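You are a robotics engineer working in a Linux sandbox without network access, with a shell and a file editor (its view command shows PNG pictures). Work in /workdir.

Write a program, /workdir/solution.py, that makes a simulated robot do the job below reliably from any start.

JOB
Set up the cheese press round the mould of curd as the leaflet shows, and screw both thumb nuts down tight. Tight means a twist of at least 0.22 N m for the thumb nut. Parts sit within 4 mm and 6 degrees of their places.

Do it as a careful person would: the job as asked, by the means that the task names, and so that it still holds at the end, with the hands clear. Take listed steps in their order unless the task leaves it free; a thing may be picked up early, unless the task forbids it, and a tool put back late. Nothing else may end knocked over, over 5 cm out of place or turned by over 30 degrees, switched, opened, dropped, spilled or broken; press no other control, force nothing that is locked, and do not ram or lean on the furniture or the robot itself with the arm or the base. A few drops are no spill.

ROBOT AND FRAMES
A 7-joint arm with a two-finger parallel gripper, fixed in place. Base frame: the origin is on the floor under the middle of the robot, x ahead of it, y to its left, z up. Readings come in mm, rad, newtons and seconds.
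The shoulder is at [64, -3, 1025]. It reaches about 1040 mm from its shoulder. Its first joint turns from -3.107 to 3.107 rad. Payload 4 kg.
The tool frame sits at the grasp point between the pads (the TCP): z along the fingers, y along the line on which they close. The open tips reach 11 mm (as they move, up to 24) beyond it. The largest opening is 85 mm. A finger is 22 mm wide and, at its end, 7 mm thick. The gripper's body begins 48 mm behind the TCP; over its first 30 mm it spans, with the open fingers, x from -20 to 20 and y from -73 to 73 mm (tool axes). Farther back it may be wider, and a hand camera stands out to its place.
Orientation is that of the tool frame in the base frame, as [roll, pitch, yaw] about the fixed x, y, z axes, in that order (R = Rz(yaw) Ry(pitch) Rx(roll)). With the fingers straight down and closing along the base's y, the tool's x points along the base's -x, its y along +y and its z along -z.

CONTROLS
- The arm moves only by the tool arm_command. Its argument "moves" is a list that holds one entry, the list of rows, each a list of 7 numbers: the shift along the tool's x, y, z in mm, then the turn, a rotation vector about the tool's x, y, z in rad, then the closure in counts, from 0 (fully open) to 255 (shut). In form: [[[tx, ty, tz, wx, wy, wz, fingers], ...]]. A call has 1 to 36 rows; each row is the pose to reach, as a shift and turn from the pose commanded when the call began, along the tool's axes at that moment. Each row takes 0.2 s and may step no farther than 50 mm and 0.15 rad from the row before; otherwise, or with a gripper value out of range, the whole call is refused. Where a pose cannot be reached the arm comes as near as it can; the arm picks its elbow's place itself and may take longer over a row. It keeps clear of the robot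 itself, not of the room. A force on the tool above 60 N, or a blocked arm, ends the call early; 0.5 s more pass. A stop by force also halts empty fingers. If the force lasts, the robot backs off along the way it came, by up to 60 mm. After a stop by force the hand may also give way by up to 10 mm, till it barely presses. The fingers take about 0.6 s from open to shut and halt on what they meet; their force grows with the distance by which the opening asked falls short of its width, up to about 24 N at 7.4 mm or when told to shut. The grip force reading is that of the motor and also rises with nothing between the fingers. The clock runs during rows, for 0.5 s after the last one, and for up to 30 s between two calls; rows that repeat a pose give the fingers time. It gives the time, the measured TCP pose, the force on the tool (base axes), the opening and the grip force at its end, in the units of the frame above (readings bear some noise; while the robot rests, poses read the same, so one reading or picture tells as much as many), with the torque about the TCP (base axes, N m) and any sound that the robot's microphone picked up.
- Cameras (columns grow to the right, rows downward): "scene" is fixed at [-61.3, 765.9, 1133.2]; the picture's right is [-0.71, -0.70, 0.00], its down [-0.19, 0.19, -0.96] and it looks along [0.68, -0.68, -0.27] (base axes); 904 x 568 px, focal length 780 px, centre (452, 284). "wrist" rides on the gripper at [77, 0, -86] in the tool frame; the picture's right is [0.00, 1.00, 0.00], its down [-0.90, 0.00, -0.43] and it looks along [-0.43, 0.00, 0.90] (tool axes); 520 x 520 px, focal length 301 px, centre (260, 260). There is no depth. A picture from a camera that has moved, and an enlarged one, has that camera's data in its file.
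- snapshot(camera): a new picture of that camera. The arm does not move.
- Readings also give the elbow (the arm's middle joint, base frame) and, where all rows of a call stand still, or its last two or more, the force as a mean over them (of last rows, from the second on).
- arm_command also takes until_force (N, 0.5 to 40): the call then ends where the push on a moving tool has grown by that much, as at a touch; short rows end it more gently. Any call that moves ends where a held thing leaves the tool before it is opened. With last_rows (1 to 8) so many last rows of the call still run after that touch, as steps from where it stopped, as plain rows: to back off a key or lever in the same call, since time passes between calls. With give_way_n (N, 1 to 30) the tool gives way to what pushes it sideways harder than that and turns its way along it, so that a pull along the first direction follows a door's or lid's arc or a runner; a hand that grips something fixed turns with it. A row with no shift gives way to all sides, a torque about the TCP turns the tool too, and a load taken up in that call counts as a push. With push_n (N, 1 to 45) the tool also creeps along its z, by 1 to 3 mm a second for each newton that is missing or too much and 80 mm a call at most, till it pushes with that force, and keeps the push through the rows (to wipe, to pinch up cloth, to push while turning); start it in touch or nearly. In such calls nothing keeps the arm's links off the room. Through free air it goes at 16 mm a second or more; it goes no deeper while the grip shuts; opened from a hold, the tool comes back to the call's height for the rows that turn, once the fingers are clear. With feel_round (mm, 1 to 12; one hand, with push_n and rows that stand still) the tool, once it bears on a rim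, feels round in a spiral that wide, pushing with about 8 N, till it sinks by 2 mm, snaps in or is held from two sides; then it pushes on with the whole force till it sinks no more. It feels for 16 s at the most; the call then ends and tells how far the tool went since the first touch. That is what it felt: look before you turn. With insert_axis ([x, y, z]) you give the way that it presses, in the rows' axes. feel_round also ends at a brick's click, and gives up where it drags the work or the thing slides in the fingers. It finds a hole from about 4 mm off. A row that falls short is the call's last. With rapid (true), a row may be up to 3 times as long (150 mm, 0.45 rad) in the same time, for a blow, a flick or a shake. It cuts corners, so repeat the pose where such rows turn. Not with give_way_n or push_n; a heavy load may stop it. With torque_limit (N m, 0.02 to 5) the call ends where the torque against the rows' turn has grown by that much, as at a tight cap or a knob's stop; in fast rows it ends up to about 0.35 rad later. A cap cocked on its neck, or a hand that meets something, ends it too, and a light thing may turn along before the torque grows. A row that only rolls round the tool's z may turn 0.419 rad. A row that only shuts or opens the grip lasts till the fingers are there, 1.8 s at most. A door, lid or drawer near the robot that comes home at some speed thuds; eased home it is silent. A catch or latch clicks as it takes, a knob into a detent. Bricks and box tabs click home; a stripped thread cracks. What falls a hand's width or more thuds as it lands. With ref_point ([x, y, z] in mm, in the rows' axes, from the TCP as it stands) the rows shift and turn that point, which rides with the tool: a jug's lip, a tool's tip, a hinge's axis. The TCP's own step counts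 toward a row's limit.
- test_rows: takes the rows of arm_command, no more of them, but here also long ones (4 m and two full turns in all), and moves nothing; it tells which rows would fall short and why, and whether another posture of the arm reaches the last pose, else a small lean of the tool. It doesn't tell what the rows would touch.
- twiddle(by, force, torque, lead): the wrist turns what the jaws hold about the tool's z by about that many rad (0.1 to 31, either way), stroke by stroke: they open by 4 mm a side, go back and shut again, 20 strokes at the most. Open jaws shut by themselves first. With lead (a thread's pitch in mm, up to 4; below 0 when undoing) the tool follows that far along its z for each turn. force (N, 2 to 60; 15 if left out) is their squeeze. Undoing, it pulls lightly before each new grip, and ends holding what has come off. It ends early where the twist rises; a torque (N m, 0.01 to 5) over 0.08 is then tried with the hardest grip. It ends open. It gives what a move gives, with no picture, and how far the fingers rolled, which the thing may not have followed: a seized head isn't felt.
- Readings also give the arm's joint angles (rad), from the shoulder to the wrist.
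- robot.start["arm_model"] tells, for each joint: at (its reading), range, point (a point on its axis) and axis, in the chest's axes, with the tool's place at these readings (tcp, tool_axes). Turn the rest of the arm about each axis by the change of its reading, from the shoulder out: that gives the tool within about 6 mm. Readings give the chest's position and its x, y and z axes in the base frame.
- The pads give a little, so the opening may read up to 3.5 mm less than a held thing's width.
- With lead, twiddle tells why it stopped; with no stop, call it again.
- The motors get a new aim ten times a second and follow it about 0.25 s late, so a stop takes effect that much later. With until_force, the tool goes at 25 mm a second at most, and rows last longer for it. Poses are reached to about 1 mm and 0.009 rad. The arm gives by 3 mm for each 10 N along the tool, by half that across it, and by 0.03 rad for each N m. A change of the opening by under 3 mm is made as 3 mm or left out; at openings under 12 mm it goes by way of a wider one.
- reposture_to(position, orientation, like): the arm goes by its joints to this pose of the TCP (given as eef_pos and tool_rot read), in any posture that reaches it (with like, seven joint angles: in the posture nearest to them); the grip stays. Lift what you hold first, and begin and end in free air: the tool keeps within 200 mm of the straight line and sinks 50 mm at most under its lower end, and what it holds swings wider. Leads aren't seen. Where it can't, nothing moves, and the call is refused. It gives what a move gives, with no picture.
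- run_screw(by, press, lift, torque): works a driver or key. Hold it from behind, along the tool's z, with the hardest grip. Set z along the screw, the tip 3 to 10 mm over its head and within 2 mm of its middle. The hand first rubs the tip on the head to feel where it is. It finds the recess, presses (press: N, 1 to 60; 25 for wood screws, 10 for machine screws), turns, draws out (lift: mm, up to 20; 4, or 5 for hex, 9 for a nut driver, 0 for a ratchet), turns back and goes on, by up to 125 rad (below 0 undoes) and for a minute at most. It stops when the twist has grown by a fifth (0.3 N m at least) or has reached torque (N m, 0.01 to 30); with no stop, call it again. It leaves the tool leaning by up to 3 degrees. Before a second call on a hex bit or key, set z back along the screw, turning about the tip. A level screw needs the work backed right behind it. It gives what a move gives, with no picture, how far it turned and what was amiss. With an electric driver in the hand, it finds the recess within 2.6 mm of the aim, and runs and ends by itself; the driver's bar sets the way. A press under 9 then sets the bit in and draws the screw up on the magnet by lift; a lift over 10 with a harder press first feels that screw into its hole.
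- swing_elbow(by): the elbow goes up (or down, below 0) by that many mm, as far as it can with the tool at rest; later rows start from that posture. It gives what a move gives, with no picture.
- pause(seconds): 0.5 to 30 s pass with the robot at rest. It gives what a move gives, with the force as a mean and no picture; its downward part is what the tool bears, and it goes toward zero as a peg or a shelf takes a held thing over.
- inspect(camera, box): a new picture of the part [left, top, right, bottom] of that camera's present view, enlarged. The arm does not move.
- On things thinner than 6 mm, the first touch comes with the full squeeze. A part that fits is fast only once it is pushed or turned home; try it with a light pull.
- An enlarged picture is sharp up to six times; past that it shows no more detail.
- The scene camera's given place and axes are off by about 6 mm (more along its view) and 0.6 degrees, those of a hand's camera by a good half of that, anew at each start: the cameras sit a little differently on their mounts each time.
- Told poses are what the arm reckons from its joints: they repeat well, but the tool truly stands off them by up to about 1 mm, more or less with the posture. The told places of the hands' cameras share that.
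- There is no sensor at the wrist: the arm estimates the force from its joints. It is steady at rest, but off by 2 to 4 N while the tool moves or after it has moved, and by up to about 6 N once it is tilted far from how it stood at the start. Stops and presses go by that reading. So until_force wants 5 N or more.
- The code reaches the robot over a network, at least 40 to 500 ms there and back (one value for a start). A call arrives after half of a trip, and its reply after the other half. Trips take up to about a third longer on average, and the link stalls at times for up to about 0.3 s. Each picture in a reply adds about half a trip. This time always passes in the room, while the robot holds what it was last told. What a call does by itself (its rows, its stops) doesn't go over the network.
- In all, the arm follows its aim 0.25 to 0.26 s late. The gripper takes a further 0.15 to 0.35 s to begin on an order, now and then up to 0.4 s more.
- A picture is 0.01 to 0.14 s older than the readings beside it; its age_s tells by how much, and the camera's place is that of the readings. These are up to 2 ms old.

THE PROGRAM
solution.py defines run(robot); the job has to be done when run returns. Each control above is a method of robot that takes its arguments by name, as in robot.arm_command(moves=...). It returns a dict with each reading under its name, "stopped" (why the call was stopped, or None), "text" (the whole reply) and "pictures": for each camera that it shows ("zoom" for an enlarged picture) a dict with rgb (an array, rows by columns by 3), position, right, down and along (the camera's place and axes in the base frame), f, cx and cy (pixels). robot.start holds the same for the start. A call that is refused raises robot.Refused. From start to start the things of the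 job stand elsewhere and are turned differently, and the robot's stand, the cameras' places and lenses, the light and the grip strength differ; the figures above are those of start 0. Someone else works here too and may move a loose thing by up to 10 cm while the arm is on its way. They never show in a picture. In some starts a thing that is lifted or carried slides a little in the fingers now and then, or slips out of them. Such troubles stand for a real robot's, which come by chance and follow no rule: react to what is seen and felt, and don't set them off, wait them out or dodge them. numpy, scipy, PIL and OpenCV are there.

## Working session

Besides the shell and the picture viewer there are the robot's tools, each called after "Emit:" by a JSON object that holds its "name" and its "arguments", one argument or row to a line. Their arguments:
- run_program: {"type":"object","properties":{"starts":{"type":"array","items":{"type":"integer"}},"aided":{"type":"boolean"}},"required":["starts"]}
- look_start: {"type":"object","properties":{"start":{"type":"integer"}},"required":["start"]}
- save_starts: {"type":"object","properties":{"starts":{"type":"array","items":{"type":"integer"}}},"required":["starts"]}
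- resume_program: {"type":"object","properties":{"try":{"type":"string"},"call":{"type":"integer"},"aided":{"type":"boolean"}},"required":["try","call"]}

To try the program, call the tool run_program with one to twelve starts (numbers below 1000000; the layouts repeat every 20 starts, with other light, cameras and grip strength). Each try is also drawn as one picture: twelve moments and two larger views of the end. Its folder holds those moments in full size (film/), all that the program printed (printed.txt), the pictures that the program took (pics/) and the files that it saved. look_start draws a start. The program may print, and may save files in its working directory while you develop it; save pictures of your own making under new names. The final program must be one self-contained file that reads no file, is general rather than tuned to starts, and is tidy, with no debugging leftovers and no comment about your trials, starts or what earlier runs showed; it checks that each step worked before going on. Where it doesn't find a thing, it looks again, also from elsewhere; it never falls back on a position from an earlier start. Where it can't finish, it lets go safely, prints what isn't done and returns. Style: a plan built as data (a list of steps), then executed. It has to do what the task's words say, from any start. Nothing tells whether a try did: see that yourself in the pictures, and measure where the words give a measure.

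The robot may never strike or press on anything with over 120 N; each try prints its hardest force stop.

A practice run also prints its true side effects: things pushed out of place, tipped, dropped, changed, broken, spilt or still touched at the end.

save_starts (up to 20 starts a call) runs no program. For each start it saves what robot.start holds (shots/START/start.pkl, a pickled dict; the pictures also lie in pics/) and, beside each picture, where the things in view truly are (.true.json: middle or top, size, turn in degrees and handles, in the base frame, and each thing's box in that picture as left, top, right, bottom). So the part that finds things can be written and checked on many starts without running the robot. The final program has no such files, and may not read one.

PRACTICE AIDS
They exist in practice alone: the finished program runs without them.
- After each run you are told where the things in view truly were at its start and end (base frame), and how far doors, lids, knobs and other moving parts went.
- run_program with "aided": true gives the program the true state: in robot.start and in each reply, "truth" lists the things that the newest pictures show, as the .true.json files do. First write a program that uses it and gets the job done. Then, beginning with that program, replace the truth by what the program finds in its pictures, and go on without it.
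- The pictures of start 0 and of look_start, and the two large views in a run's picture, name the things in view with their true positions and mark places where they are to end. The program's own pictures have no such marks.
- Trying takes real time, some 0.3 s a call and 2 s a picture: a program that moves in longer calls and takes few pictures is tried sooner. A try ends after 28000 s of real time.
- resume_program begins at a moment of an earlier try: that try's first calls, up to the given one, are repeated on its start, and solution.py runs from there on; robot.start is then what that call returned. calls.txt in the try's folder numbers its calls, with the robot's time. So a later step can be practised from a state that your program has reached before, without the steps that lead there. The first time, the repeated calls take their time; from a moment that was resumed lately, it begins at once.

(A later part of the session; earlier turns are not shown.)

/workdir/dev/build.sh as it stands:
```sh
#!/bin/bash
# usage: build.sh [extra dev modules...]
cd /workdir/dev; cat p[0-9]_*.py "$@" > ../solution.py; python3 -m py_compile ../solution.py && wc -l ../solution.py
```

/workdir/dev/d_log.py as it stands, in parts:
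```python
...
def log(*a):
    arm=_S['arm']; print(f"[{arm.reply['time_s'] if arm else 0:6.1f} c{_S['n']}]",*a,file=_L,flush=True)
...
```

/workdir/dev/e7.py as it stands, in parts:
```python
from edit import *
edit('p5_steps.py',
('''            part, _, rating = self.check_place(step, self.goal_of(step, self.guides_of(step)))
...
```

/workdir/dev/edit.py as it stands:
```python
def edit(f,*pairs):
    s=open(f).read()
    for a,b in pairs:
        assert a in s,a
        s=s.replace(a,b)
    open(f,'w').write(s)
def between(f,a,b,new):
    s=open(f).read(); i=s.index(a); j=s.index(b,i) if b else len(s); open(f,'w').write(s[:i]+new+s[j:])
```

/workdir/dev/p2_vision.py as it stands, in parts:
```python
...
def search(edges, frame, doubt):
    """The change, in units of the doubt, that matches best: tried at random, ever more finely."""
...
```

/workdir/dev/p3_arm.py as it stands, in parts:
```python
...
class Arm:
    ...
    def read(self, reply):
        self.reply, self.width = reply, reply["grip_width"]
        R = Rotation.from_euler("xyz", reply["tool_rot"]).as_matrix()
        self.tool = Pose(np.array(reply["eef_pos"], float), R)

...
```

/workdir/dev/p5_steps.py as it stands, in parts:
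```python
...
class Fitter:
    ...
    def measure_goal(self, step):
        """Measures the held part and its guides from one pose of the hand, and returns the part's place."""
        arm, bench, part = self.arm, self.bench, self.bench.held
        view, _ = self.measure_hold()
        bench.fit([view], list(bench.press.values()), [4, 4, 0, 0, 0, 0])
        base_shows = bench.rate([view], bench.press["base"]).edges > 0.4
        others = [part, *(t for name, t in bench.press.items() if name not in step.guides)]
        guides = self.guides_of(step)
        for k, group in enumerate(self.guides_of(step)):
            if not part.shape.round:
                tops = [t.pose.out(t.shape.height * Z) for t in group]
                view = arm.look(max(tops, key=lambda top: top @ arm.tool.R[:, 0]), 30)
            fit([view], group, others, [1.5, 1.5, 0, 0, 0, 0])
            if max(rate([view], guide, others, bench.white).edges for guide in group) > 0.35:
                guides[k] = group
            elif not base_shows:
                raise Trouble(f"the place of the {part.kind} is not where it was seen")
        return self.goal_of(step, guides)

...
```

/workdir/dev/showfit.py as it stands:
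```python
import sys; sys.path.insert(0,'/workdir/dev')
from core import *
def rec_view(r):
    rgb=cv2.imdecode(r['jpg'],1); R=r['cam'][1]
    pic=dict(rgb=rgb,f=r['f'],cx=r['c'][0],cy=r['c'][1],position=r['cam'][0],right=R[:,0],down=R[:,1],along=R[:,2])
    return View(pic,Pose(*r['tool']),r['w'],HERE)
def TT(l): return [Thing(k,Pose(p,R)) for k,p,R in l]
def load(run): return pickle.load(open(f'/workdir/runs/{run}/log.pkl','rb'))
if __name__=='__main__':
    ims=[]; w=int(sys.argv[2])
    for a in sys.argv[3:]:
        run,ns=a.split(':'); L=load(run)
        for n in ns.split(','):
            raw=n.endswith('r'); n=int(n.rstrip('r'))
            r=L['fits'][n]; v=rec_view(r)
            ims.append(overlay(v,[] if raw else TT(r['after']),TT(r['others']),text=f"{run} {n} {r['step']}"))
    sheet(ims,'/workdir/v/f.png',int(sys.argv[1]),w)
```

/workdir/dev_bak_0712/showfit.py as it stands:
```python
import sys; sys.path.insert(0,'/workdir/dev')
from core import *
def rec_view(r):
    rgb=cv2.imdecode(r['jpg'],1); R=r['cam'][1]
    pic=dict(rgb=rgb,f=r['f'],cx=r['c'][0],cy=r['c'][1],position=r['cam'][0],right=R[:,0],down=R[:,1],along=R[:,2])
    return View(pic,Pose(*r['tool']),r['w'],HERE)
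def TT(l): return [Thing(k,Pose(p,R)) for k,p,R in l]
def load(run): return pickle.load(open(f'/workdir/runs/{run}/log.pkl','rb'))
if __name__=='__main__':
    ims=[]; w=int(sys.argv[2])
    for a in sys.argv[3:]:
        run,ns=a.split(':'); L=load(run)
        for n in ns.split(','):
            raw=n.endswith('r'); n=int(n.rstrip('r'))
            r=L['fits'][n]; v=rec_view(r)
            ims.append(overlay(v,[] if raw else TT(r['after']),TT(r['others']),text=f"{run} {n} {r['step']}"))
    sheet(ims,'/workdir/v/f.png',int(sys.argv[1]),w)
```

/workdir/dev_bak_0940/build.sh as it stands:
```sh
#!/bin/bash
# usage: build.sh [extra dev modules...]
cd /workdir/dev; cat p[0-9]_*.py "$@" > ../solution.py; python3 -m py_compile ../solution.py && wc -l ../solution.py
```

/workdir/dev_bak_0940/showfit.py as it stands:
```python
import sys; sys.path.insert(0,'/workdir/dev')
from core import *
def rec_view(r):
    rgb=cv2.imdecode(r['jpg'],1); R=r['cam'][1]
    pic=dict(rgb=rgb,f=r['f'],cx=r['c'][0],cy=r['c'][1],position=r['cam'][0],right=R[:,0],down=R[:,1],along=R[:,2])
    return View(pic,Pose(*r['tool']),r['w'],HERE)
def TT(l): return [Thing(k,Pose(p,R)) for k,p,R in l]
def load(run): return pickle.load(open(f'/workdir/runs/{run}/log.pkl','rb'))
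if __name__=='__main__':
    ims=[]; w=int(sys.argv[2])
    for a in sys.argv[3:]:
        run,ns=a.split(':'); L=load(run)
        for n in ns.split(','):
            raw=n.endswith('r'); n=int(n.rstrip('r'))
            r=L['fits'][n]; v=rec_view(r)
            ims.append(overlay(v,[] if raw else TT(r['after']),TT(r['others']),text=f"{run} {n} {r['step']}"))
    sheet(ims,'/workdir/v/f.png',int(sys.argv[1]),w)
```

Emit:
{"name": "run_program", "arguments": {
  "starts": [25,33,36,40,44,47,50,57,63,72]
}}

```text
start 25: the program ran to its end; ended at 1571 s after 800 calls; force stops 0; side effects: none; picture: runs/040_start25/film.png
truly, at the start (base frame, mm): cheese press base middle [647.0, 268.0, 848.0], turned -104.0 degrees; gauge post middle [584.0, 10.0, 782.0], turned -119.0 degrees; whey pan middle [691.0, 490.0, 749.0], turned -100.0 degrees; cheese mould middle [506.0, 500.0, 776.0], turned 148.0 degrees; follower disc middle [712.0, -136.0, 753.0], turned 172.0 degrees; pusher block middle [539.0, -162.0, 760.0], turned -108.0 degrees; dark press bar middle [441.0, 224.0, 749.0], turned 93.0 degrees; pale top bar middle [512.0, 250.0, 748.0], turned -90.0 degrees; brass spring seat middle [425.0, 57.0, 745.0], turned 88.0 degrees; coil spring middle [737.0, 4.0, 758.0], turned 18.0 degrees; brass spring seat middle [699.0, 78.0, 745.0], turned -135.0 degrees; coil spring middle [489.0, 62.0, 758.0], turned 170.0 degrees; thumb nut middle [527.0, -16.0, 750.0], turned -36.0 degrees; thumb nut middle [638.0, 42.0, 750.0], turned 69.0 degrees
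truly, at the end (base frame, mm): cheese press base middle [647.0, 268.0, 848.0], turned -104.0 degrees; gauge post middle [646.0, 269.0, 916.0], turned -88.0 degrees; whey pan middle [648.0, 268.0, 775.0], turned -112.0 degrees; cheese mould middle [648.0, 268.0, 805.0], turned -165.0 degrees; follower disc middle [648.0, 268.0, 831.0], turned 173.0 degrees; pusher block middle [649.0, 268.0, 846.0], turned -137.0 degrees; dark press bar middle [646.0, 268.0, 875.0], turned 76.0 degrees; pale top bar middle [646.0, 268.0, 938.0], turned -104.0 degrees; brass spring seat middle [667.0, 351.0, 888.0], turned 133.0 degrees; coil spring middle [667.0, 350.0, 911.0], turned -37.0 degrees; brass spring seat middle [626.0, 186.0, 890.0], turned -74.0 degrees; coil spring middle [626.0, 184.0, 912.0], turned 172.0 degrees; thumb nut middle [668.0, 350.0, 955.0], turned -20.0 degrees; thumb nut middle [626.0, 185.0, 956.0], turned 85.0 degrees
truly, parts that move: green mailer tuck flap turns from 90 (shut) to 0 (open) degrees: -0 at the start, -0 to -0 on the way, -0 at the end; green mailer right lid wing turns from 90 (shut) to 0 (open) degrees: 0 at the start, 0 to 0 on the way, 0 at the end
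dark bar: the part slipped out of the fingers
dark bar: the part slipped out of the fingers
spring 2: the part slipped out of the fingers
The press is set up and both nuts are tight.

start 33: the program ran to its end; ended at 1304 s after 540 calls; force stops 0; side effects: none; picture: runs/040_start33/film.png
truly, at the start (base frame, mm): cheese press base middle [591.0, 245.0, 848.0], turned -79.0 degrees; gauge post middle [552.0, -85.0, 782.0], turned -105.0 degrees; whey pan middle [599.0, 536.0, 749.0], turned 157.0 degrees; cheese mould middle [426.0, 530.0, 776.0], turned -136.0 degrees; follower disc middle [502.0, 48.0, 753.0], turned 14.0 degrees; pusher block middle [705.0, 22.0, 760.0], turned 170.0 degrees; dark press bar middle [503.0, 414.0, 749.0], turned 179.0 degrees; pale top bar middle [415.0, 255.0, 748.0], turned -63.0 degrees; brass spring seat middle [597.0, 9.0, 745.0], turned 12.0 degrees; coil spring middle [642.0, 70.0, 758.0], turned -131.0 degrees; brass spring seat middle [650.0, -108.0, 745.0], turned 120.0 degrees; coil spring middle [432.0, -83.0, 758.0], turned -55.0 degrees; thumb nut middle [490.0, -42.0, 750.0], turned 70.0 degrees; thumb nut middle [401.0, 80.0, 750.0], turned 46.0 degrees
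truly, at the end (base frame, mm): cheese press base middle [592.0, 245.0, 848.0], turned -78.0 degrees; gauge post middle [592.0, 245.0, 917.0], turned -63.0 degrees; whey pan middle [591.0, 246.0, 775.0], turned 151.0 degrees; cheese mould middle [592.0, 246.0, 805.0], turned -95.0 degrees; follower disc middle [591.0, 246.0, 831.0], turned 26.0 degrees; pusher block middle [591.0, 245.0, 846.0], turned 179.0 degrees; dark press bar middle [592.0, 245.0, 875.0], turned -78.0 degrees; pale top bar middle [592.0, 246.0, 938.0], turned -78.0 degrees; brass spring seat middle [609.0, 162.0, 889.0], turned -51.0 degrees; coil spring middle [609.0, 162.0, 911.0], turned -108.0 degrees; brass spring seat middle [575.0, 329.0, 889.0], turned -94.0 degrees; coil spring middle [574.0, 328.0, 912.0], turned 2.0 degrees; thumb nut middle [575.0, 329.0, 956.0], turned 101.0 degrees; thumb nut middle [608.0, 162.0, 955.0], turned 94.0 degrees; leaflet middle [860.0, 324.0, 873.0], turned -98.0 degrees
truly, parts that move: green mailer tuck flap turns from 90 (shut) to 0 (open) degrees: -0 at the start, -0 to -0 on the way, -0 at the end; green mailer right lid wing turns from 90 (shut) to 0 (open) degrees: 0 at the start, 0 to 0 on the way, 0 at the end
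The press is set up and both nuts are tight.

start 36: the program ran to its end; ended at 1227 s after 545 calls; force stops 0; side effects: none; picture: runs/040_start36/film.png
truly, at the start (base frame, mm): cheese press base middle [590.0, 200.0, 848.0], turned -90.0 degrees; gauge post middle [575.0, -114.0, 782.0], turned -66.0 degrees; whey pan middle [609.0, 429.0, 749.0], turned 33.0 degrees; cheese mould middle [426.0, 488.0, 776.0], turned -92.0 degrees; follower disc middle [678.0, -27.0, 753.0], turned -84.0 degrees; pusher block middle [765.0, -118.0, 760.0], turned 150.0 degrees; dark press bar middle [378.0, 206.0, 749.0], turned -92.0 degrees; pale top bar middle [450.0, 298.0, 748.0], turned -95.0 degrees; brass spring seat middle [570.0, 41.0, 745.0], turned 104.0 degrees; coil spring middle [452.0, 136.0, 758.0], turned -104.0 degrees; brass spring seat middle [474.0, 17.0, 745.0], turned 2.0 degrees; coil spring middle [434.0, -122.0, 758.0], turned 85.0 degrees; thumb nut middle [403.0, 25.0, 750.0], turned 122.0 degrees; thumb nut middle [422.0, -192.0, 750.0], turned -164.0 degrees; leaflet middle [864.0, 276.0, 873.0], turned -90.0 degrees
truly, at the end (base frame, mm): cheese press base middle [590.0, 200.0, 848.0], turned -90.0 degrees; gauge post middle [590.0, 200.0, 917.0], turned -36.0 degrees; whey pan middle [591.0, 200.0, 775.0], turned 109.0 degrees; cheese mould middle [591.0, 200.0, 805.0], turned -65.0 degrees; follower disc middle [591.0, 201.0, 831.0], turned -84.0 degrees; pusher block middle [590.0, 201.0, 846.0], turned 165.0 degrees; dark press bar middle [591.0, 200.0, 875.0], turned 90.0 degrees; pale top bar middle [590.0, 200.0, 938.0], turned -90.0 degrees; brass spring seat middle [590.0, 116.0, 889.0],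 turned 150.0 degrees; coil spring middle [591.0, 114.0, 911.0], turned -149.0 degrees; brass spring seat middle [591.0, 285.0, 889.0], turned 107.0 degrees; coil spring middle [591.0, 285.0, 912.0], turned 134.0 degrees; thumb nut middle [590.0, 115.0, 955.0], turned 165.0 degrees; thumb nut middle [590.0, 285.0, 956.0], turned -117.0 degrees
truly, parts that move: green mailer tuck flap turns from 90 (shut) to 0 (open) degrees: -0 at the start, -0 to -0 on the way, -0 at the end; green mailer right lid wing turns from 90 (shut) to 0 (open) degrees: 0 at the start, 0 to 0 on the way, 0 at the end; green mailer right back ear turns from 90 (shut) to 0 (open) degrees: 0 at the start, 0 to 0 on the way, 0 at the end
The press is set up and both nuts are tight.

start 40: the program ran to its end; ended at 2025 s after 904 calls; force stops 0; side effects: none; picture: runs/040_start40/film.png
truly, at the start (base frame, mm): cheese press base middle [619.0, 178.0, 848.0], turned -90.0 degrees; gauge post middle [573.0, -189.0, 782.0], turned -105.0 degrees; whey pan middle [656.0, 407.0, 749.0], turned 170.0 degrees; cheese mould middle [485.0, 371.0, 776.0], turned 168.0 degrees; follower disc middle [653.0, -60.0, 753.0], turned 46.0 degrees; pusher block middle [495.0, -157.0, 760.0], turned 106.0 degrees; dark press bar middle [438.0, 156.0, 749.0], turned -96.0 degrees; pale top bar middle [507.0, 129.0, 748.0], turned -90.0 degrees; brass spring seat middle [437.0, -72.0, 745.0], turned 82.0 degrees; coil spring middle [725.0, 26.0, 758.0], turned 30.0 degrees; brass spring seat middle [558.0, -101.0, 745.0], turned -103.0 degrees; coil spring middle [487.0, -73.0, 758.0], turned 9.0 degrees; thumb nut middle [721.0, -165.0, 750.0], turned -151.0 degrees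; thumb nut middle [502.0, -242.0, 750.0], turned -138.0 degrees; leaflet middle [917.0, 208.0, 873.0], turned -80.0 degrees
truly, at the end (base frame, mm): cheese press base middle [619.0, 179.0, 848.0], turned -90.0 degrees; gauge post middle [619.0, 179.0, 917.0], turned -75.0 degrees; whey pan middle [620.0, 179.0, 775.0], turned -101.0 degrees; cheese mould middle [620.0, 180.0, 805.0], turned -149.0 degrees; follower disc middle [620.0, 179.0, 831.0], turned 45.0 degrees; pusher block middle [620.0, 179.0, 846.0], turned 76.0 degrees; dark press bar middle [619.0, 179.0, 875.0], turned -90.0 degrees; pale top bar middle [620.0, 178.0, 938.0], turned -90.0 degrees; brass spring seat middle [619.0, 264.0, 889.0], turned -159.0 degrees; coil spring middle [621.0, 264.0, 912.0], turned 0.0 degrees; brass spring seat middle [620.0, 94.0, 889.0], turned -179.0 degrees; coil spring middle [621.0, 94.0, 911.0], turned 87.0 degrees; thumb nut middle [619.0, 94.0, 955.0], turned -85.0 degrees; thumb nut middle [619.0, 264.0, 956.0], turned -79.0 degrees
truly, parts that move: green mailer right lid wing turns from 90 (shut) to 0 (open) degrees: 0 at the start, 0 to 0 on the way, 0 at the end; green mailer right back ear turns from 90 (shut) to 0 (open) degrees: 0 at the start, 0 to 0 on the way, 0 at the end; green mailer right inner wall turns from 90 (shut) to 0 (open) degrees: 0 at the start, 0 to 0 on the way, 0 at the end
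seat 2: the part slipped out of the fingers
spring 1: the part slipped out of the fingers
spring 2: the part slipped out of the fingers
spring 2: the spring is not where it was seen
nut 1: the part slipped out of the fingers
The press is set up and both nuts are tight.

start 44: the program ran to its end; ended at 1411 s after 680 calls; force stops 0; side effects: none; picture: runs/040_start44/film.png
truly, at the start (base frame, mm): cheese press base middle [687.0, 240.0, 848.0], turned -81.0 degrees; gauge post middle [582.0, -74.0, 782.0], turned -125.0 degrees; whey pan middle [717.0, 492.0, 749.0], turned -111.0 degrees; cheese mould middle [530.0, 491.0, 776.0], turned 33.0 degrees; follower disc middle [741.0, 34.0, 753.0], turned -146.0 degrees; pusher block middle [499.0, -127.0, 760.0], turned 31.0 degrees; dark press bar middle [488.0, 278.0, 749.0], turned -96.0 degrees; pale top bar middle [554.0, 242.0, 748.0], turned -91.0 degrees; brass spring seat middle [607.0, 6.0, 745.0], turned -84.0 degrees; coil spring middle [745.0, -100.0, 758.0], turned 73.0 degrees; brass spring seat middle [604.0, -180.0, 745.0], turned -117.0 degrees; coil spring middle [518.0, 112.0, 758.0], turned 91.0 degrees; thumb nut middle [502.0, -55.0, 750.0], turned -112.0 degrees; thumb nut middle [543.0, 29.0, 750.0], turned 94.0 degrees
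truly, at the end (base frame, mm): cheese press base middle [687.0, 240.0, 848.0], turned -81.0 degrees; gauge post middle [686.0, 240.0, 917.0], turned -101.0 degrees; whey pan middle [687.0, 240.0, 775.0], turned 169.0 degrees; cheese mould middle [687.0, 240.0, 805.0], turned 72.0 degrees; follower disc middle [688.0, 240.0, 831.0], turned -137.0 degrees; pusher block middle [688.0, 240.0, 846.0], turned 40.0 degrees; dark press bar middle [687.0, 239.0, 875.0], turned -81.0 degrees; pale top bar middle [686.0, 240.0, 938.0], turned -81.0 degrees; brass spring seat middle [700.0, 156.0, 890.0], turned 88.0 degrees; coil spring middle [674.0, 324.0, 911.0], turned 126.0 degrees; brass spring seat middle [674.0, 324.0, 888.0], turned -32.0 degrees; coil spring middle [701.0, 157.0, 912.0], turned 62.0 degrees; thumb nut middle [674.0, 324.0, 955.0], turned 38.0 degrees; thumb nut middle [700.0, 156.0, 956.0], turned 27.0 degrees
truly, parts that move: green mailer right lid wing turns from 90 (shut) to 0 (open) degrees: 0 at the start, 0 to 0 on the way, 0 at the end; green mailer tuck flap turns from 90 (shut) to 0 (open) degrees: -0 at the start, -0 to -0 on the way, -0 at the end
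dark bar: the part slipped out of the fingers
seat 1: the part slipped out of the fingers
The press is set up and both nuts are tight.

start 47: the program ran to its end; ended at 1397 s after 615 calls; force stops 0; side effects: none; picture: runs/040_start47/film.png
truly, at the start (base frame, mm): cheese press base middle [663.0, 281.0, 848.0], turned -93.0 degrees; gauge post middle [696.0, 54.0, 782.0], turned -63.0 degrees; whey pan middle [703.0, 514.0, 749.0], turned -25.0 degrees; cheese mould middle [482.0, 443.0, 776.0], turned -7.0 degrees; follower disc middle [738.0, -34.0, 753.0], turned -64.0 degrees; pusher block middle [526.0, -67.0, 760.0], turned -126.0 degrees; dark press bar middle [419.0, 222.0, 749.0], turned -92.0 degrees; pale top bar middle [507.0, 189.0, 748.0], turned -92.0 degrees; brass spring seat middle [645.0, -144.0, 745.0], turned -66.0 degrees; coil spring middle [633.0, 20.0, 758.0], turned 9.0 degrees; brass spring seat middle [776.0, 159.0, 745.0], turned -7.0 degrees; coil spring middle [698.0, 121.0, 758.0], turned 48.0 degrees; thumb nut middle [581.0, 107.0, 750.0], turned 60.0 degrees; thumb nut middle [448.0, 27.0, 750.0], turned 140.0 degrees
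truly, at the end (base frame, mm): cheese press base middle [661.0, 282.0, 848.0], turned -91.0 degrees; gauge post middle [660.0, 283.0, 916.0], turned -35.0 degrees; whey pan middle [661.0, 282.0, 775.0], turned -71.0 degrees; cheese mould middle [661.0, 283.0, 805.0], turned 52.0 degrees; follower disc middle [662.0, 283.0, 831.0], turned -65.0 degrees; pusher block middle [661.0, 283.0, 846.0], turned -82.0 degrees; dark press bar middle [661.0, 283.0, 875.0], turned -91.0 degrees; pale top bar middle [661.0, 283.0, 938.0], turned -91.0 degrees; brass spring seat middle [663.0, 367.0, 889.0], turned -113.0 degrees; coil spring middle [663.0, 367.0, 912.0], turned 10.0 degrees; brass spring seat middle [659.0, 198.0, 888.0], turned 54.0 degrees; coil spring middle [660.0, 198.0, 911.0], turned 14.0 degrees; thumb nut middle [659.0, 197.0, 955.0], turned 138.0 degrees; thumb nut middle [662.0, 367.0, 956.0], turned 96.0 degrees
truly, parts that move: green mailer tuck flap turns from 90 (shut) to 0 (open) degrees: -0 at the start, -0 to -0 on the way, -0 at the end; green mailer right lid wing turns from 90 (shut) to 0 (open) degrees: 0 at the start, 0 to 0 on the way, 0 at the end
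pan: the pan is not where it was seen
The press is set up and both nuts are tight.

start 50: the program ran to its end; ended at 1423 s after 696 calls; force stops 0; side effects: none; picture: runs/040_start50/film.png
truly, at the start (base frame, mm): cheese press base middle [590.0, 100.0, 848.0], turned -90.0 degrees; gauge post middle [610.0, -227.0, 782.0], turned -97.0 degrees; whey pan middle [656.0, 363.0, 749.0], turned -64.0 degrees; cheese mould middle [463.0, 345.0, 776.0], turned 70.0 degrees; follower disc middle [686.0, -98.0, 753.0], turned -156.0 degrees; pusher block middle [404.0, -247.0, 760.0], turned -147.0 degrees; dark press bar middle [389.0, 148.0, 749.0], turned -87.0 degrees; pale top bar middle [447.0, 164.0, 748.0], turned -90.0 degrees; brass spring seat middle [532.0, -322.0, 745.0], turned -33.0 degrees; coil spring middle [714.0, 6.0, 758.0], turned -99.0 degrees; brass spring seat middle [424.0, -100.0, 745.0], turned -2.0 degrees; coil spring middle [555.0, -37.0, 758.0], turned 93.0 degrees; thumb nut middle [474.0, -193.0, 750.0], turned -170.0 degrees; thumb nut middle [704.0, -221.0, 750.0], turned -127.0 degrees
truly, at the end (base frame, mm): cheese press base middle [590.0, 100.0, 848.0], turned -90.0 degrees; gauge post middle [590.0, 100.0, 917.0], turned -67.0 degrees; whey pan middle [591.0, 100.0, 775.0], turned 27.0 degrees; cheese mould middle [591.0, 101.0, 805.0], turned 116.0 degrees; follower disc middle [592.0, 101.0, 831.0], turned -126.0 degrees; pusher block middle [592.0, 102.0, 846.0], turned -117.0 degrees; dark press bar middle [590.0, 100.0, 875.0], turned 90.0 degrees; pale top bar middle [590.0, 100.0, 938.0], turned -90.0 degrees; brass spring seat middle [590.0, 185.0, 888.0], turned 86.0 degrees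; coil spring middle [590.0, 186.0, 911.0], turned -77.0 degrees; brass spring seat middle [591.0, 15.0, 890.0], turned -61.0 degrees; coil spring middle [591.0, 15.0, 912.0], turned 172.0 degrees; thumb nut middle [590.0, 15.0, 956.0], turned -139.0 degrees; thumb nut middle [590.0, 185.0, 955.0], turned -29.0 degrees; leaflet middle [873.0, 130.0, 873.0], turned -88.0 degrees
truly, parts that move: green mailer right lid wing turns from 90 (shut) to 0 (open) degrees: 0 at the start, 0 to 0 on the way, 0 at the end
nut 2: the place of the nut is not where it was seen
nut 2: the place of the nut is not where it was seen
The press is set up and both nuts are tight.

start 57: the program ran to its end; ended at 1635 s after 736 calls; force stops 0; side effects: none; picture: runs/040_start57/film.png
truly, at the start (base frame, mm): cheese press base middle [703.0, 93.0, 848.0], turned -87.0 degrees; gauge post middle [581.0, -232.0, 782.0], turned -89.0 degrees; whey pan middle [811.0, 342.0, 749.0], turned -21.0 degrees; cheese mould middle [546.0, 349.0, 776.0], turned 68.0 degrees; follower disc middle [761.0, -86.0, 753.0], turned -97.0 degrees; pusher block middle [629.0, -103.0, 760.0], turned -140.0 degrees; dark press bar middle [490.0, 105.0, 749.0], turned -98.0 degrees; pale top bar middle [575.0, 77.0, 748.0], turned -85.0 degrees; brass spring seat middle [690.0, 307.0, 745.0], turned 42.0 degrees; coil spring middle [812.0, -255.0, 758.0], turned -156.0 degrees; brass spring seat middle [490.0, -275.0, 745.0], turned 163.0 degrees; coil spring middle [689.0, -295.0, 758.0], turned 71.0 degrees; thumb nut middle [559.0, -70.0, 750.0], turned -167.0 degrees; thumb nut middle [488.0, -96.0, 750.0], turned -111.0 degrees
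truly, at the end (base frame, mm): cheese press base middle [703.0, 93.0, 848.0], turned -87.0 degrees; gauge post middle [703.0, 94.0, 916.0], turned -56.0 degrees; whey pan middle [703.0, 93.0, 775.0], turned 23.0 degrees; cheese mould middle [703.0, 93.0, 805.0], turned 134.0 degrees; follower disc middle [704.0, 94.0, 831.0], turned -108.0 degrees; pusher block middle [703.0, 94.0, 846.0], turned -127.0 degrees; dark press bar middle [703.0, 94.0, 875.0], turned -87.0 degrees; pale top bar middle [703.0, 94.0, 938.0], turned -87.0 degrees; brass spring seat middle [708.0, 9.0, 888.0], turned 32.0 degrees; coil spring middle [698.0, 178.0, 912.0], turned -120.0 degrees; brass spring seat middle [699.0, 178.0, 889.0], turned -118.0 degrees; coil spring middle [709.0, 9.0, 911.0], turned 137.0 degrees; thumb nut middle [708.0, 9.0, 955.0], turned -118.0 degrees; thumb nut middle [698.0, 178.0, 956.0], turned -138.0 degrees
truly, parts that move: green mailer right lid wing turns from 90 (shut) to 0 (open) degrees: 0 at the start, 0 to 0 on the way, 0 at the end; green mailer right inner wall turns from 90 (shut) to 0 (open) degrees: 0 at the start, 0 to 0 on the way, 0 at the end
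pan: the part slipped out of the fingers
spring 1: the part slipped out of the fingers
The press is set up and both nuts are tight.

start 63: the program ran to its end; ended at 1653 s after 762 calls; force stops 0; side effects: none; picture: runs/040_start63/film.png
truly, at the start (base frame, mm): cheese press base middle [672.0, 154.0, 848.0], turned -89.0 degrees; gauge post middle [705.0, -135.0, 782.0], turned -56.0 degrees; whey pan middle [681.0, 423.0, 749.0], turned 69.0 degrees; cheese mould middle [492.0, 331.0, 776.0], turned -19.0 degrees; follower disc middle [708.0, -39.0, 753.0], turned 69.0 degrees; pusher block middle [617.0, -210.0, 760.0], turned -103.0 degrees; dark press bar middle [433.0, 123.0, 749.0], turned -94.0 degrees; pale top bar middle [553.0, 152.0, 748.0], turned -90.0 degrees; brass spring seat middle [452.0, -119.0, 745.0], turned -106.0 degrees; coil spring middle [580.0, -64.0, 758.0], turned -160.0 degrees; brass spring seat middle [535.0, -135.0, 745.0], turned 65.0 degrees; coil spring middle [409.0, -43.0, 758.0], turned -59.0 degrees; thumb nut middle [545.0, -13.0, 750.0], turned -171.0 degrees; thumb nut middle [761.0, -170.0, 750.0], turned 94.0 degrees
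truly, at the end (base frame, mm): cheese press base middle [673.0, 154.0, 848.0], turned -89.0 degrees; gauge post middle [672.0, 153.0, 916.0], turned -25.0 degrees; whey pan middle [672.0, 154.0, 775.0], turned -168.0 degrees; cheese mould middle [673.0, 153.0, 805.0], turned 28.0 degrees; follower disc middle [673.0, 154.0, 831.0], turned 100.0 degrees; pusher block middle [673.0, 153.0, 846.0], turned -133.0 degrees; dark press bar middle [673.0, 153.0, 875.0], turned -89.0 degrees; pale top bar middle [672.0, 154.0, 938.0], turned -89.0 degrees; brass spring seat middle [671.0, 239.0, 888.0], turned 180.0 degrees; coil spring middle [673.0, 69.0, 912.0], turned -120.0 degrees; brass spring seat middle [674.0, 69.0, 890.0], turned 7.0 degrees; coil spring middle [670.0, 239.0, 911.0], turned -139.0 degrees; thumb nut middle [674.0, 69.0, 956.0], turned -155.0 degrees; thumb nut middle [671.0, 239.0, 955.0], turned 153.0 degrees; leaflet middle [908.0, 170.0, 873.0], turned -96.0 degrees
truly, parts that move: green mailer right lid wing turns from 90 (shut) to 0 (open) degrees: 0 at the start, 0 to 0 on the way, 0 at the end
block: the block is not where it was seen
spring 2: the part slipped out of the fingers
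spring 2: the part slipped out of the fingers
The press is set up and both nuts are tight.

start 72: the program ran to its end; ended at 1339 s after 542 calls; force stops 0; side effects: none; picture: runs/040_start72/film.png
truly, at the start (base frame, mm): cheese press base middle [613.0, 118.0, 848.0], turned -83.0 degrees; gauge post middle [515.0, -160.0, 782.0], turned -105.0 degrees; whey pan middle [636.0, 318.0, 749.0], turned -86.0 degrees; cheese mould middle [486.0, 346.0, 776.0], turned -71.0 degrees; follower disc middle [631.0, -125.0, 753.0], turned 18.0 degrees; pusher block middle [462.0, -131.0, 760.0], turned -20.0 degrees; dark press bar middle [378.0, 27.0, 749.0], turned -85.0 degrees; pale top bar middle [448.0, 148.0, 748.0], turned 86.0 degrees; brass spring seat middle [547.0, -76.0, 745.0], turned -165.0 degrees; coil spring middle [447.0, -16.0, 758.0], turned 6.0 degrees; brass spring seat middle [657.0, -227.0, 745.0], turned -154.0 degrees; coil spring middle [516.0, -285.0, 758.0], turned 101.0 degrees; thumb nut middle [421.0, -240.0, 750.0], turned -72.0 degrees; thumb nut middle [446.0, -64.0, 750.0], turned -78.0 degrees; leaflet middle [426.0, -615.0, 873.0], turned 90.0 degrees; green mailer right lid wing middle [654.0, -492.0, 741.0], turned to 0.0 degrees (shut 90.0, open 0.0)
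truly, at the end (base frame, mm): cheese press base middle [613.0, 118.0, 848.0], turned -83.0 degrees; gauge post middle [612.0, 118.0, 917.0], turned -83.0 degrees; whey pan middle [612.0, 117.0, 775.0], turned 161.0 degrees; cheese mould middle [613.0, 118.0, 805.0], turned -19.0 degrees; follower disc middle [613.0, 118.0, 831.0], turned 39.0 degrees; pusher block middle [613.0, 119.0, 846.0], turned 17.0 degrees; dark press bar middle [612.0, 118.0, 875.0], turned -84.0 degrees; pale top bar middle [612.0, 118.0, 938.0], turned 96.0 degrees; brass spring seat middle [622.0, 34.0, 889.0], turned -143.0 degrees; coil spring middle [622.0, 33.0, 912.0], turned 116.0 degrees; brass spring seat middle [603.0, 202.0, 889.0], turned 155.0 degrees; coil spring middle [603.0, 203.0, 911.0], turned 166.0 degrees; thumb nut middle [603.0, 202.0, 955.0], turned 26.0 degrees; thumb nut middle [622.0, 33.0, 956.0], turned -56.0 degrees; leaflet middle [838.0, 143.0, 873.0], turned -89.0 degrees
truly, parts that move: green mailer right lid wing turns from 90 (shut) to 0 (open) degrees: 0 at the start, 0 to 0 on the way, 0 at the end
The press is set up and both nuts are tight.
```

```bash
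cd /workdir; python3 dev/sm.py 040 47 50 40 | grep -vE "short|end |exam#|check_place" | cut -c1-150; grep -E "measure_goal|TROUBLE" runs/040_start50/log.txt | tail -12 | cut -c1-140; grep -E "follow_press|== " runs/040_start47/log.txt | cut -c1-110 | awk '/==/{s=$0; sub(/.*== /,"",s)} /follow_press/{sub(/.*moved/,""); print s, $0}' | cut -c1-70
```

```text
040_start40 blocked {} repost 17 tw 15.0 15.0 15.0 15.0 12.9T 6.3T 0.0T 0.3T
  c136 follower: fit#16 measure_hold follower moved [-0.1  0.1 -8.1] deg [0.1 0.3 0.0] 0.78/0.64/0.28 
  c264 seat 2: stop stopped in row 4: the held thing left the tool; the commanded pose is  [442.0, -72.8, 845.4] F [-1.1, 0.6, -2.7] w 0.0
  c264 seat 2: TROUBLE insert the part slipped out of the fingers
  c311 seat 2: survey 6 clutter 1269 missing []
  c351 spring 1: stop stopped in row 5: the held thing left the tool; the commanded pose is  [726.4, 26.0, 898.7] F [-0.6, 0.1, 0.1] w 0.0
  c351 spring 1: TROUBLE insert the part slipped out of the fingers
  c414 spring 1: survey 5 clutter 1269 missing []
  c455 spring 2: set down at [741.5  -0.3 740.0]
  c457 spring 2: stop stopped in row 1: the held thing left the tool; the commanded pose is  [720.0, -5.4, 820.2] F [2.0, -3.8, 0.9] w 0.0
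  c457 spring 2: TROUBLE set_down the part slipped out of the fingers
  c508 spring 2: survey 4 clutter 1269 missing []
  c517 spring 2: fit#77 confirm spring moved [ 0.4 -0.0  0.0] deg [0.0 0.0 1.6] 0.41/0.92/0.54 
  c521 spring 2: set down at [707.6  -7.9 740.0]
  c549 spring 2: fit#79 confirm spring moved [-0.5 -0.9  0.0] deg [0.0 0.0 0.0] 0.06/0.91/0.41 
  c549 spring 2: TROUBLE pick the spring is not where it was seen
  c606 spring 2: survey 4 clutter 1269 missing []
  c676 nut 1: stop stopped in row 7: the held thing left the tool; the commanded pose is  [651.4, -17.0, 1024.1] F [0.0, 0.4, -0.9] w 0.0
  c676 nut 1: SOUND heard: thud
  c676 nut 1: TROUBLE insert the part slipped out of the fingers
  c724 nut 1: survey 2 clutter 1269 missing []
040_start47 blocked {'nut 2': 1} repost 6 tw 15.0 15.0 15.0 15.0 13.1T 7.1T 0.1T 0.2T
  c78 pan: fit#1 confirm pan moved [1.7 3.3 0.0] deg [0.0 0.0 0.0] 0.00/0.38/0.33 
  c78 pan: TROUBLE pick the pan is not where it was seen
040_start50 blocked {'dark bar': 3} repost 9 tw 15.0 15.0 15.0 15.0 12.7T 7.1T 0.0T 0.0T
  c110 mould: fit#9 measure_hold mould moved [-0.7 -2.1 -8.3] deg [-1.6 -0.3  0.0] 0.79/0.42/0.34 
  c193 dark bar: fit#33 measure_hold dark bar moved [-0.1  0.5 -0.3] deg [0.0 3.6 0.0] 0.79/0.59/0.25 
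  c436 nut 2: TROUBLE insert the place of the nut is not where it was seen
  c436 nut 2: set down at [ 703.6 -220.7  740.0]
  c476 nut 2: survey 1 clutter 1471 missing []
  c492 nut 2: TROUBLE insert the place of the nut is not where it was seen
  c492 nut 2: set down at [ 703.5 -220.7  740.0]
  c543 nut 2: survey 1 clutter 1471 missing []
[ 580.8 c377]   fit#86 measure_goal rod moved [-2.3 -1.7  0.0] deg [0.0 0.0 0.0] 0.00/0.00/0.00 0.46/0.40/0.10 
[ 580.8 c378]   fit#87 measure_goal post moved [-0.4  0.5  0.0] deg [0.0 0.0 0.0] 0.78/0.28/0.24 
[ 623.6 c406]   fit#94 measure_goal base moved [0.9 0.7 0.0] deg [0.0 0.0 0.0] 0.00/0.00/0.00 0.32/0.44/0.04 
[ 623.6 c406]   fit#95 measure_goal rod moved [-0.5 -1.0  0.0] deg [0.0 0.0 0.0] 0.50/0.56/0.05 
[ 668.2 c436]   fit#101 measure_goal base moved [0.5 0.1 0.0] deg [0.0 0.0 0.0] 0.00/0.00/0.00 0.00/0.00/0.00 
[ 668.2 c436]   fit#102 measure_goal rod moved [-1.3 -1.4  0.0] deg [0.0 0.0 0.0] 0.35/0.38/0.06 
[ 668.2 c436] TROUBLE insert the place of the nut is not where it was seen
[ 746.3 c492]   fit#106 measure_goal base moved [ 1.0 -0.7  0.0] deg [0.0 0.0 0.0] 0.26/0.00/0.01 0.00/0.00/0.00 
[ 746.3 c492]   fit#107 measure_goal rod moved [-1.8 -0.9  0.0] deg [0.0 0.0 0.0] 0.33/0.42/0.07 
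[ 746.3 c492] TROUBLE insert the place of the nut is not where it was seen
[ 850.1 c559]   fit#111 measure_goal base moved [ 0.7 -0.4  0.0] deg [0.0 0.0 0.0] 0.37/0.00/0.01 0.00/0.00/0.00 
[ 850.1 c559]   fit#112 measure_goal rod moved [-1.6 -0.9  0.0] deg [0.0 0.0 0.0] 0.39/0.52/0.07 
pan  [0.1 0.0 0.0] deg [0.0 0.0 0.1] 0.91/0.49/0.16 0.73/0.45/0.53 
pan  [-0.1 -0.1  0.0] deg [0.0 0.0 0.0] 0.90/0.44/0.16 0.75/0.43/0.53
mould  [0.1 0.3 0.0] deg [ 0.0  0.0 -0.1] 0.82/0.45/0.16 0.76/0.46/0.5
follower  [ 0.2 -0.2  0.0] deg [ 0.0  0.0 -0.1] 0.82/0.41/0.16 0.75/0.
block  [ 0.2 -0.0  0.0] deg [0.0 0.0 0.0] 0.82/0.46/0.16 0.75/0.43/0.5
dark bar  [-0.8  0.3  0.0] deg [0.0 0.0 0.0] 0.81/0.39/0.14 0.68/0.43/
post  [-0.1  0.1  0.0] deg [0.0 0.0 0.1] 0.80/0.41/0.14 0.64/0.45/0.3
seat 1  [0.2 0.6 0.0] deg [ 0.0  0.0 -0.2] 0.80/0.40/0.14 0.60/0.42/0.
seat 2  [0.6 0.6 0.0] deg [0.0 0.0 0.0] 0.79/0.41/0.14 0.63/0.41/0.36 
spring 1  [-0.0  0.5 -0.0] deg [0.0 0.0 0.0] 0.78/0.40/0.14 0.53/0.43/
spring 2  [0.2 0.6 0.0] deg [0.0 0.0 0.2] 0.78/0.41/0.14 0.41/0.43/0.2
pale bar  [-0.1  0.1 -0.0] deg [ 0.0  0.0 -0.1] 0.78/0.42/0.14 0.44/0.
nut 1  [0.1 0.4 0.0] deg [0.0 0.0 0.1] 0.78/0.43/0.14 0.59/0.38/0.17 
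nut 2  [-0.2  0.0  0.0] deg [0.0 0.0 0.0] 0.79/0.42/0.14 0.53/0.37/0.1
tightening of the nuts  [-0.1  0.0  0.0] deg [ 0.0  0.0 -0.0] 0.80/0.4
tightening of the nuts  [-0.3  0.8  0.0] deg [0.0 0.0 0.4] 0.77/0.40/0
tightening of the nuts  [-0.3  0.0  0.0] deg [0.0 0.0 0.1] 0.78/0.40/0
tightening of the nuts  [ 0.1 -0.2  0.0] deg [0.0 0.0 0.1] 0.78/0.41/0
tightening of the nuts  [-0.6  0.4  0.0] deg [0.0 0.0 0.2] 0.77/0.40/0
tightening of the nuts  [ 0.1 -0.6 -0.0] deg [0.0 0.0 0.0] 0.80/0.41/0
tightening of the nuts  [-1.1  0.8  0.0] deg [0.0 0.0 0.5] 0.76/0.40/0
tightening of the nuts  [-0.1  0.2  0.0] deg [0.0 0.0 0.0] 0.75/0.37/0
tightening of the nuts  [ 0.1 -0.1  0.0] deg [ 0.0  0.0 -0.0] 0.78/0.4
```

```bash
cd /workdir; python3 dev/showfit.py 3 400 040_start50:102,107,112,102r,95,86; awk '$1>=452 && $1<=458' runs/040_start40/joints.txt | cut -c1-150; grep -E "c4[1-5][0-9]\]|c5[0-9][0-9]\]|c60[0-9]\]" runs/040_start40/log.txt | grep -E "grip|exam|confirm|set down" | cut -c1-140
```

```text
452 arm_command spring 2 [740.7, 8.9, 772.3] [0.216, 1.25, 0.005, 0.677, 0.471, 1.339, 1.236] [0.8, 0.2, 1.1] 17.5
453 arm_command spring 2 [740.7, 8.9, 772.3] [0.216, 1.25, 0.005, 0.677, 0.471, 1.339, 1.236] [0.7, 0.1, 1.2] 17.5
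454 arm_command spring 2 [740.7, 8.3, 780.1] [0.216, 1.239, 0.005, 0.675, 0.471, 1.351, 1.243] [0.4, 0.3, -1.9] 17.5
455 arm_command spring 2 [741.8, 8.3, 821.3] [0.215, 1.194, 0.002, 0.642, 0.468, 1.419, 1.278] [0.8, 0.7, -1.7] 17.5
456 arm_command spring 2 [720.4, -6.3, 820.9] [-0.827, 1.248, -0.984, 1.936, -0.124, -0.546, 1.185] [1.5, -4.6, 1.3] 17.5
457 arm_command spring 2 [720.0, -5.4, 820.2] [-0.827, 1.265, -0.99, 1.948, -0.108, -0.585, 1.18] [2.0, -3.8, 0.9] 0.0
458 arm_command spring 2 [720.1, -5.6, 820.0] [-0.829, 1.265, -0.99, 1.948, -0.108, -0.585, 1.18] [1.8, -3.7, 0.5] 32.0
[ 752.4 c414]   exam#3 spring tipped 1 level [741.5  -0.3 749.2] 0.52/0.87/1.08  
[ 752.4 c414]   grip lean 0.0 roll -0.6 tipped 0 at [488.1 -72.6]
[ 762.4 c420]   fit#65 confirm spring moved [-0.7 -0.6  0.0] deg [0.0 0.0 0.0] 0.58/0.83/0.45 
[ 769.4 c424]   fit#66 confirm spring moved [-0.1  0.3  0.0] deg [0.0 0.0 0.0] 0.64/0.74/0.41 
[ 803.2 c440]   grip lean -0.47 roll 1.6 tipped 1 at [742.7 -18.3]
[ 815.8 c446]   fit#72 confirm spring moved [-0.4  1.9  0.0] deg [ 0.0  0.0 -0.9] 0.59/0.73/0.53 
[ 822.7 c450]   fit#73 confirm spring moved [0.5 0.2 0.0] deg [ 0.0  0.0 -2.0] 0.60/0.83/0.51 
[ 829.5 c455]   set down at [741.5  -0.3 740.0]
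[ 921.9 c508]   exam#4 spring tipped 1 level [707.6  -7.9 749.2] 0.57/0.88/1.02  
[ 921.9 c508]   grip lean 1.02 roll 0.5 tipped 1 at [724.0  -0.3]
[ 930.5 c513]   fit#76 confirm spring moved [-1.6 -0.1  0.0] deg [-0.0  0.0 -2.8] 0.57/0.75/0.55 
[ 937.5 c517]   fit#77 confirm spring moved [ 0.4 -0.0  0.0] deg [0.0 0.0 1.6] 0.41/0.92/0.54 
[ 943.3 c521]   set down at [707.6  -7.9 740.0]
[1000.8 c540]   exam#5 spring tipped 0 level [709.6  -6.8 758.0] 0.64/0.87/0.96  
[1000.8 c540]   grip lean 0.0 roll 0.0 tipped 0 at [709.6  -6.8]
[1007.9 c545]   fit#78 confirm spring moved [-0.4  0.2  0.0] deg [0.0 0.0 0.0] 0.60/0.83/0.45 
[1014.9 c549]   fit#79 confirm spring moved [-0.5 -0.9  0.0] deg [0.0 0.0 0.0] 0.06/0.91/0.41 
[1114.5 c606]   exam#6 spring tipped 0 level [733.1 -96.5 758.0] 0.67/0.82/0.91  
[1114.5 c606]   grip lean 0.1 roll -0.1 tipped 0 at [733.1 -96.5]
```

View /workdir/v/f.png

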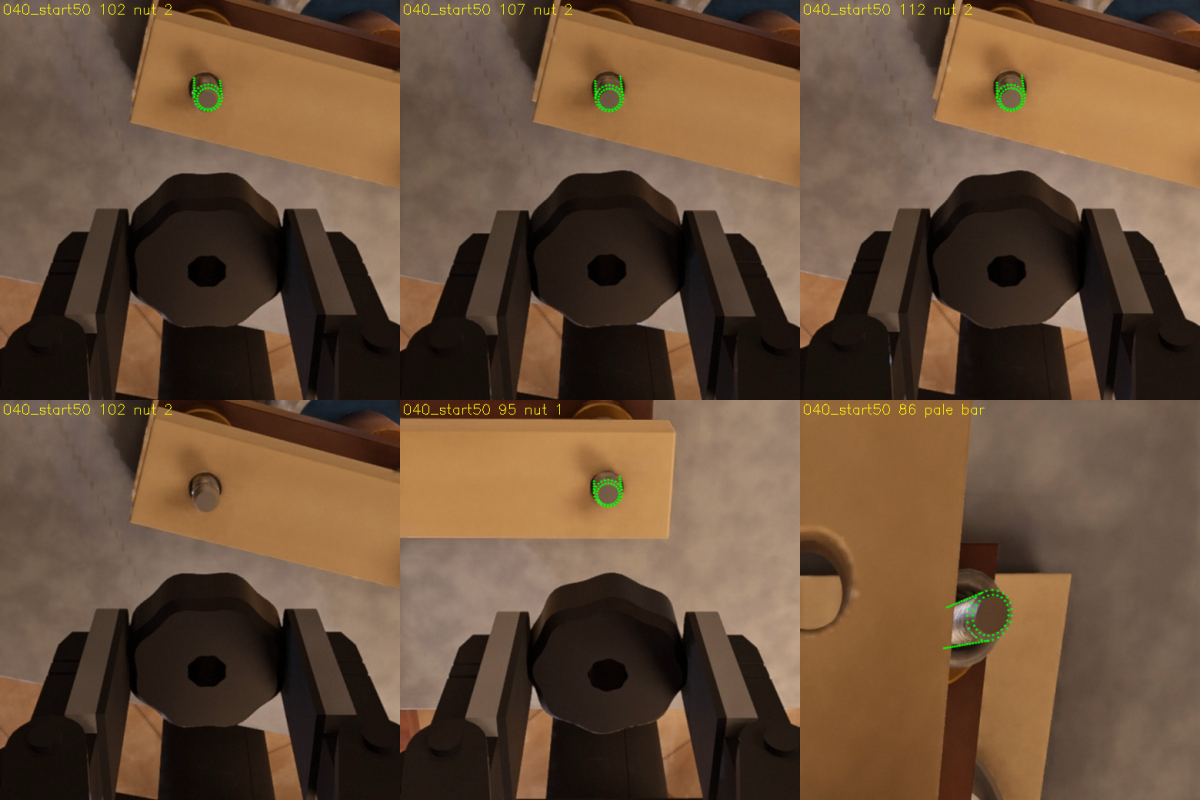

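```bash
cd /workdir; python3 - <<'E'
import glob,re,collections
import numpy as np
res=collections.defaultdict(list); R=collections.defaultdict(list)
for d in sorted(glob.glob('/workdir/runs/0*_start*')):
    try: L=open(d+'/log.txt').read().split('\n')
    except: continue
    step=''
    for i,l in enumerate(L):
        if '== ' in l: step=l.split('== ')[1]
        m=re.search(r'grip lean (\S+) .*tipped ([12])',l)
        if m:
            out='?'
            for x in L[i+1:]:
                if 'left the tool' in x: out='SLIP'; break
                if 'TROUBLE' in x: out='trouble'; break
                if 'exam' in x or 'grip lean' in x or '==' in x: out='ok'; break
            kind=re.search(r'pan|mould|block|dark|pale|post|seat|spring|nut',step)
            res[(kind and kind[0],float(m[1]))].append(out[0]+d.split('/')[-1][:3])
        m=re.search(r'measure_goal (rod|post|pan|mould|follower|dark bar) moved .*deg \[.*?\] (.*)',l)
        if m and d.split('/')[-1][:3]>='035':
            R[(step.rstrip(' 12'),m[1])].append(max(float(x.split('/')[0]) for x in m[2].split()))
for k in sorted(res,key=str): print(k,' '.join(res[k]))
for k,v in R.items(): print(k,len(v),np.round(np.sort(v)[:6],2),np.median(v).round(2))
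E
```

```text
('block', -0.47) o024 S024 o024 o024 S035
('block', 1.02) o035
('dark', 0.2) o033
('mould', -0.0) o032 o032 o034
('nut', -0.47) o031
('nut', -0.54) o024
('nut', -0.55) o023 o023 o024 t024 o024 o031
('nut', 0.0) t031 o031
('nut', 1.02) o023 o023 o031
('post', -0.47) o023 o024 o024 t024 o024 o025
('post', -0.54) o025
('post', -0.55) o024
('post', 0.0) o023
('spring', -0.1) o040
('spring', -0.47) o024 S040 S040 o040
('spring', -0.48) t024
('spring', -0.55) t024 o024 o040
('spring', 0.0) o024
('spring', 1.02) o040
('mould', 'pan') 34 [0.65 0.66 0.66 0.66 0.67 0.68] 0.72
('follower', 'mould') 34 [0.72 0.73 0.73 0.74 0.74 0.76] 0.79
('block', 'follower') 33 [0.72 0.73 0.73 0.73 0.74 0.74] 0.77
('dark bar', 'rod') 37 [0.35 0.4  0.42 0.43 0.44 0.46] 0.52
('post', 'dark bar') 31 [0.7  0.72 0.73 0.73 0.74 0.74] 0.76
('seat', 'rod') 63 [0.39 0.48 0.49 0.51 0.52 0.52] 0.63
('spring', 'rod') 65 [0.45 0.51 0.52 0.54 0.55 0.55] 0.61
('pale bar', 'rod') 37 [0.35 0.38 0.38 0.39 0.4  0.41] 0.47
('pale bar', 'post') 37 [0.74 0.74 0.74 0.75 0.75 0.76] 0.78
('nut', 'rod') 66 [0.33 0.35 0.37 0.37 0.37 0.38] 0.47
```

```bash
cd /workdir/dev; python3 - <<'E'
from edit import *
edit('p5_steps.py',("for guide in group) > 0.35:","for guide in group) > 0.26:"))
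E
./build.sh; grep -nE "open\(|pickle|truth|print\(" ../solution.py; md5sum ../solution.py; cp ../solution.py /workdir/dev/final_a.py
```

```text
1478 ../solution.py
1470:            print(f"{step.name}: {trouble}")
1476:        print("Not done:", ", ".join(step.name for step in steps))
1478:        print("The press is set up and both nuts are tight.")
1ead9e4330a7f700b3e79b4c12c538a9  ../solution.py
```

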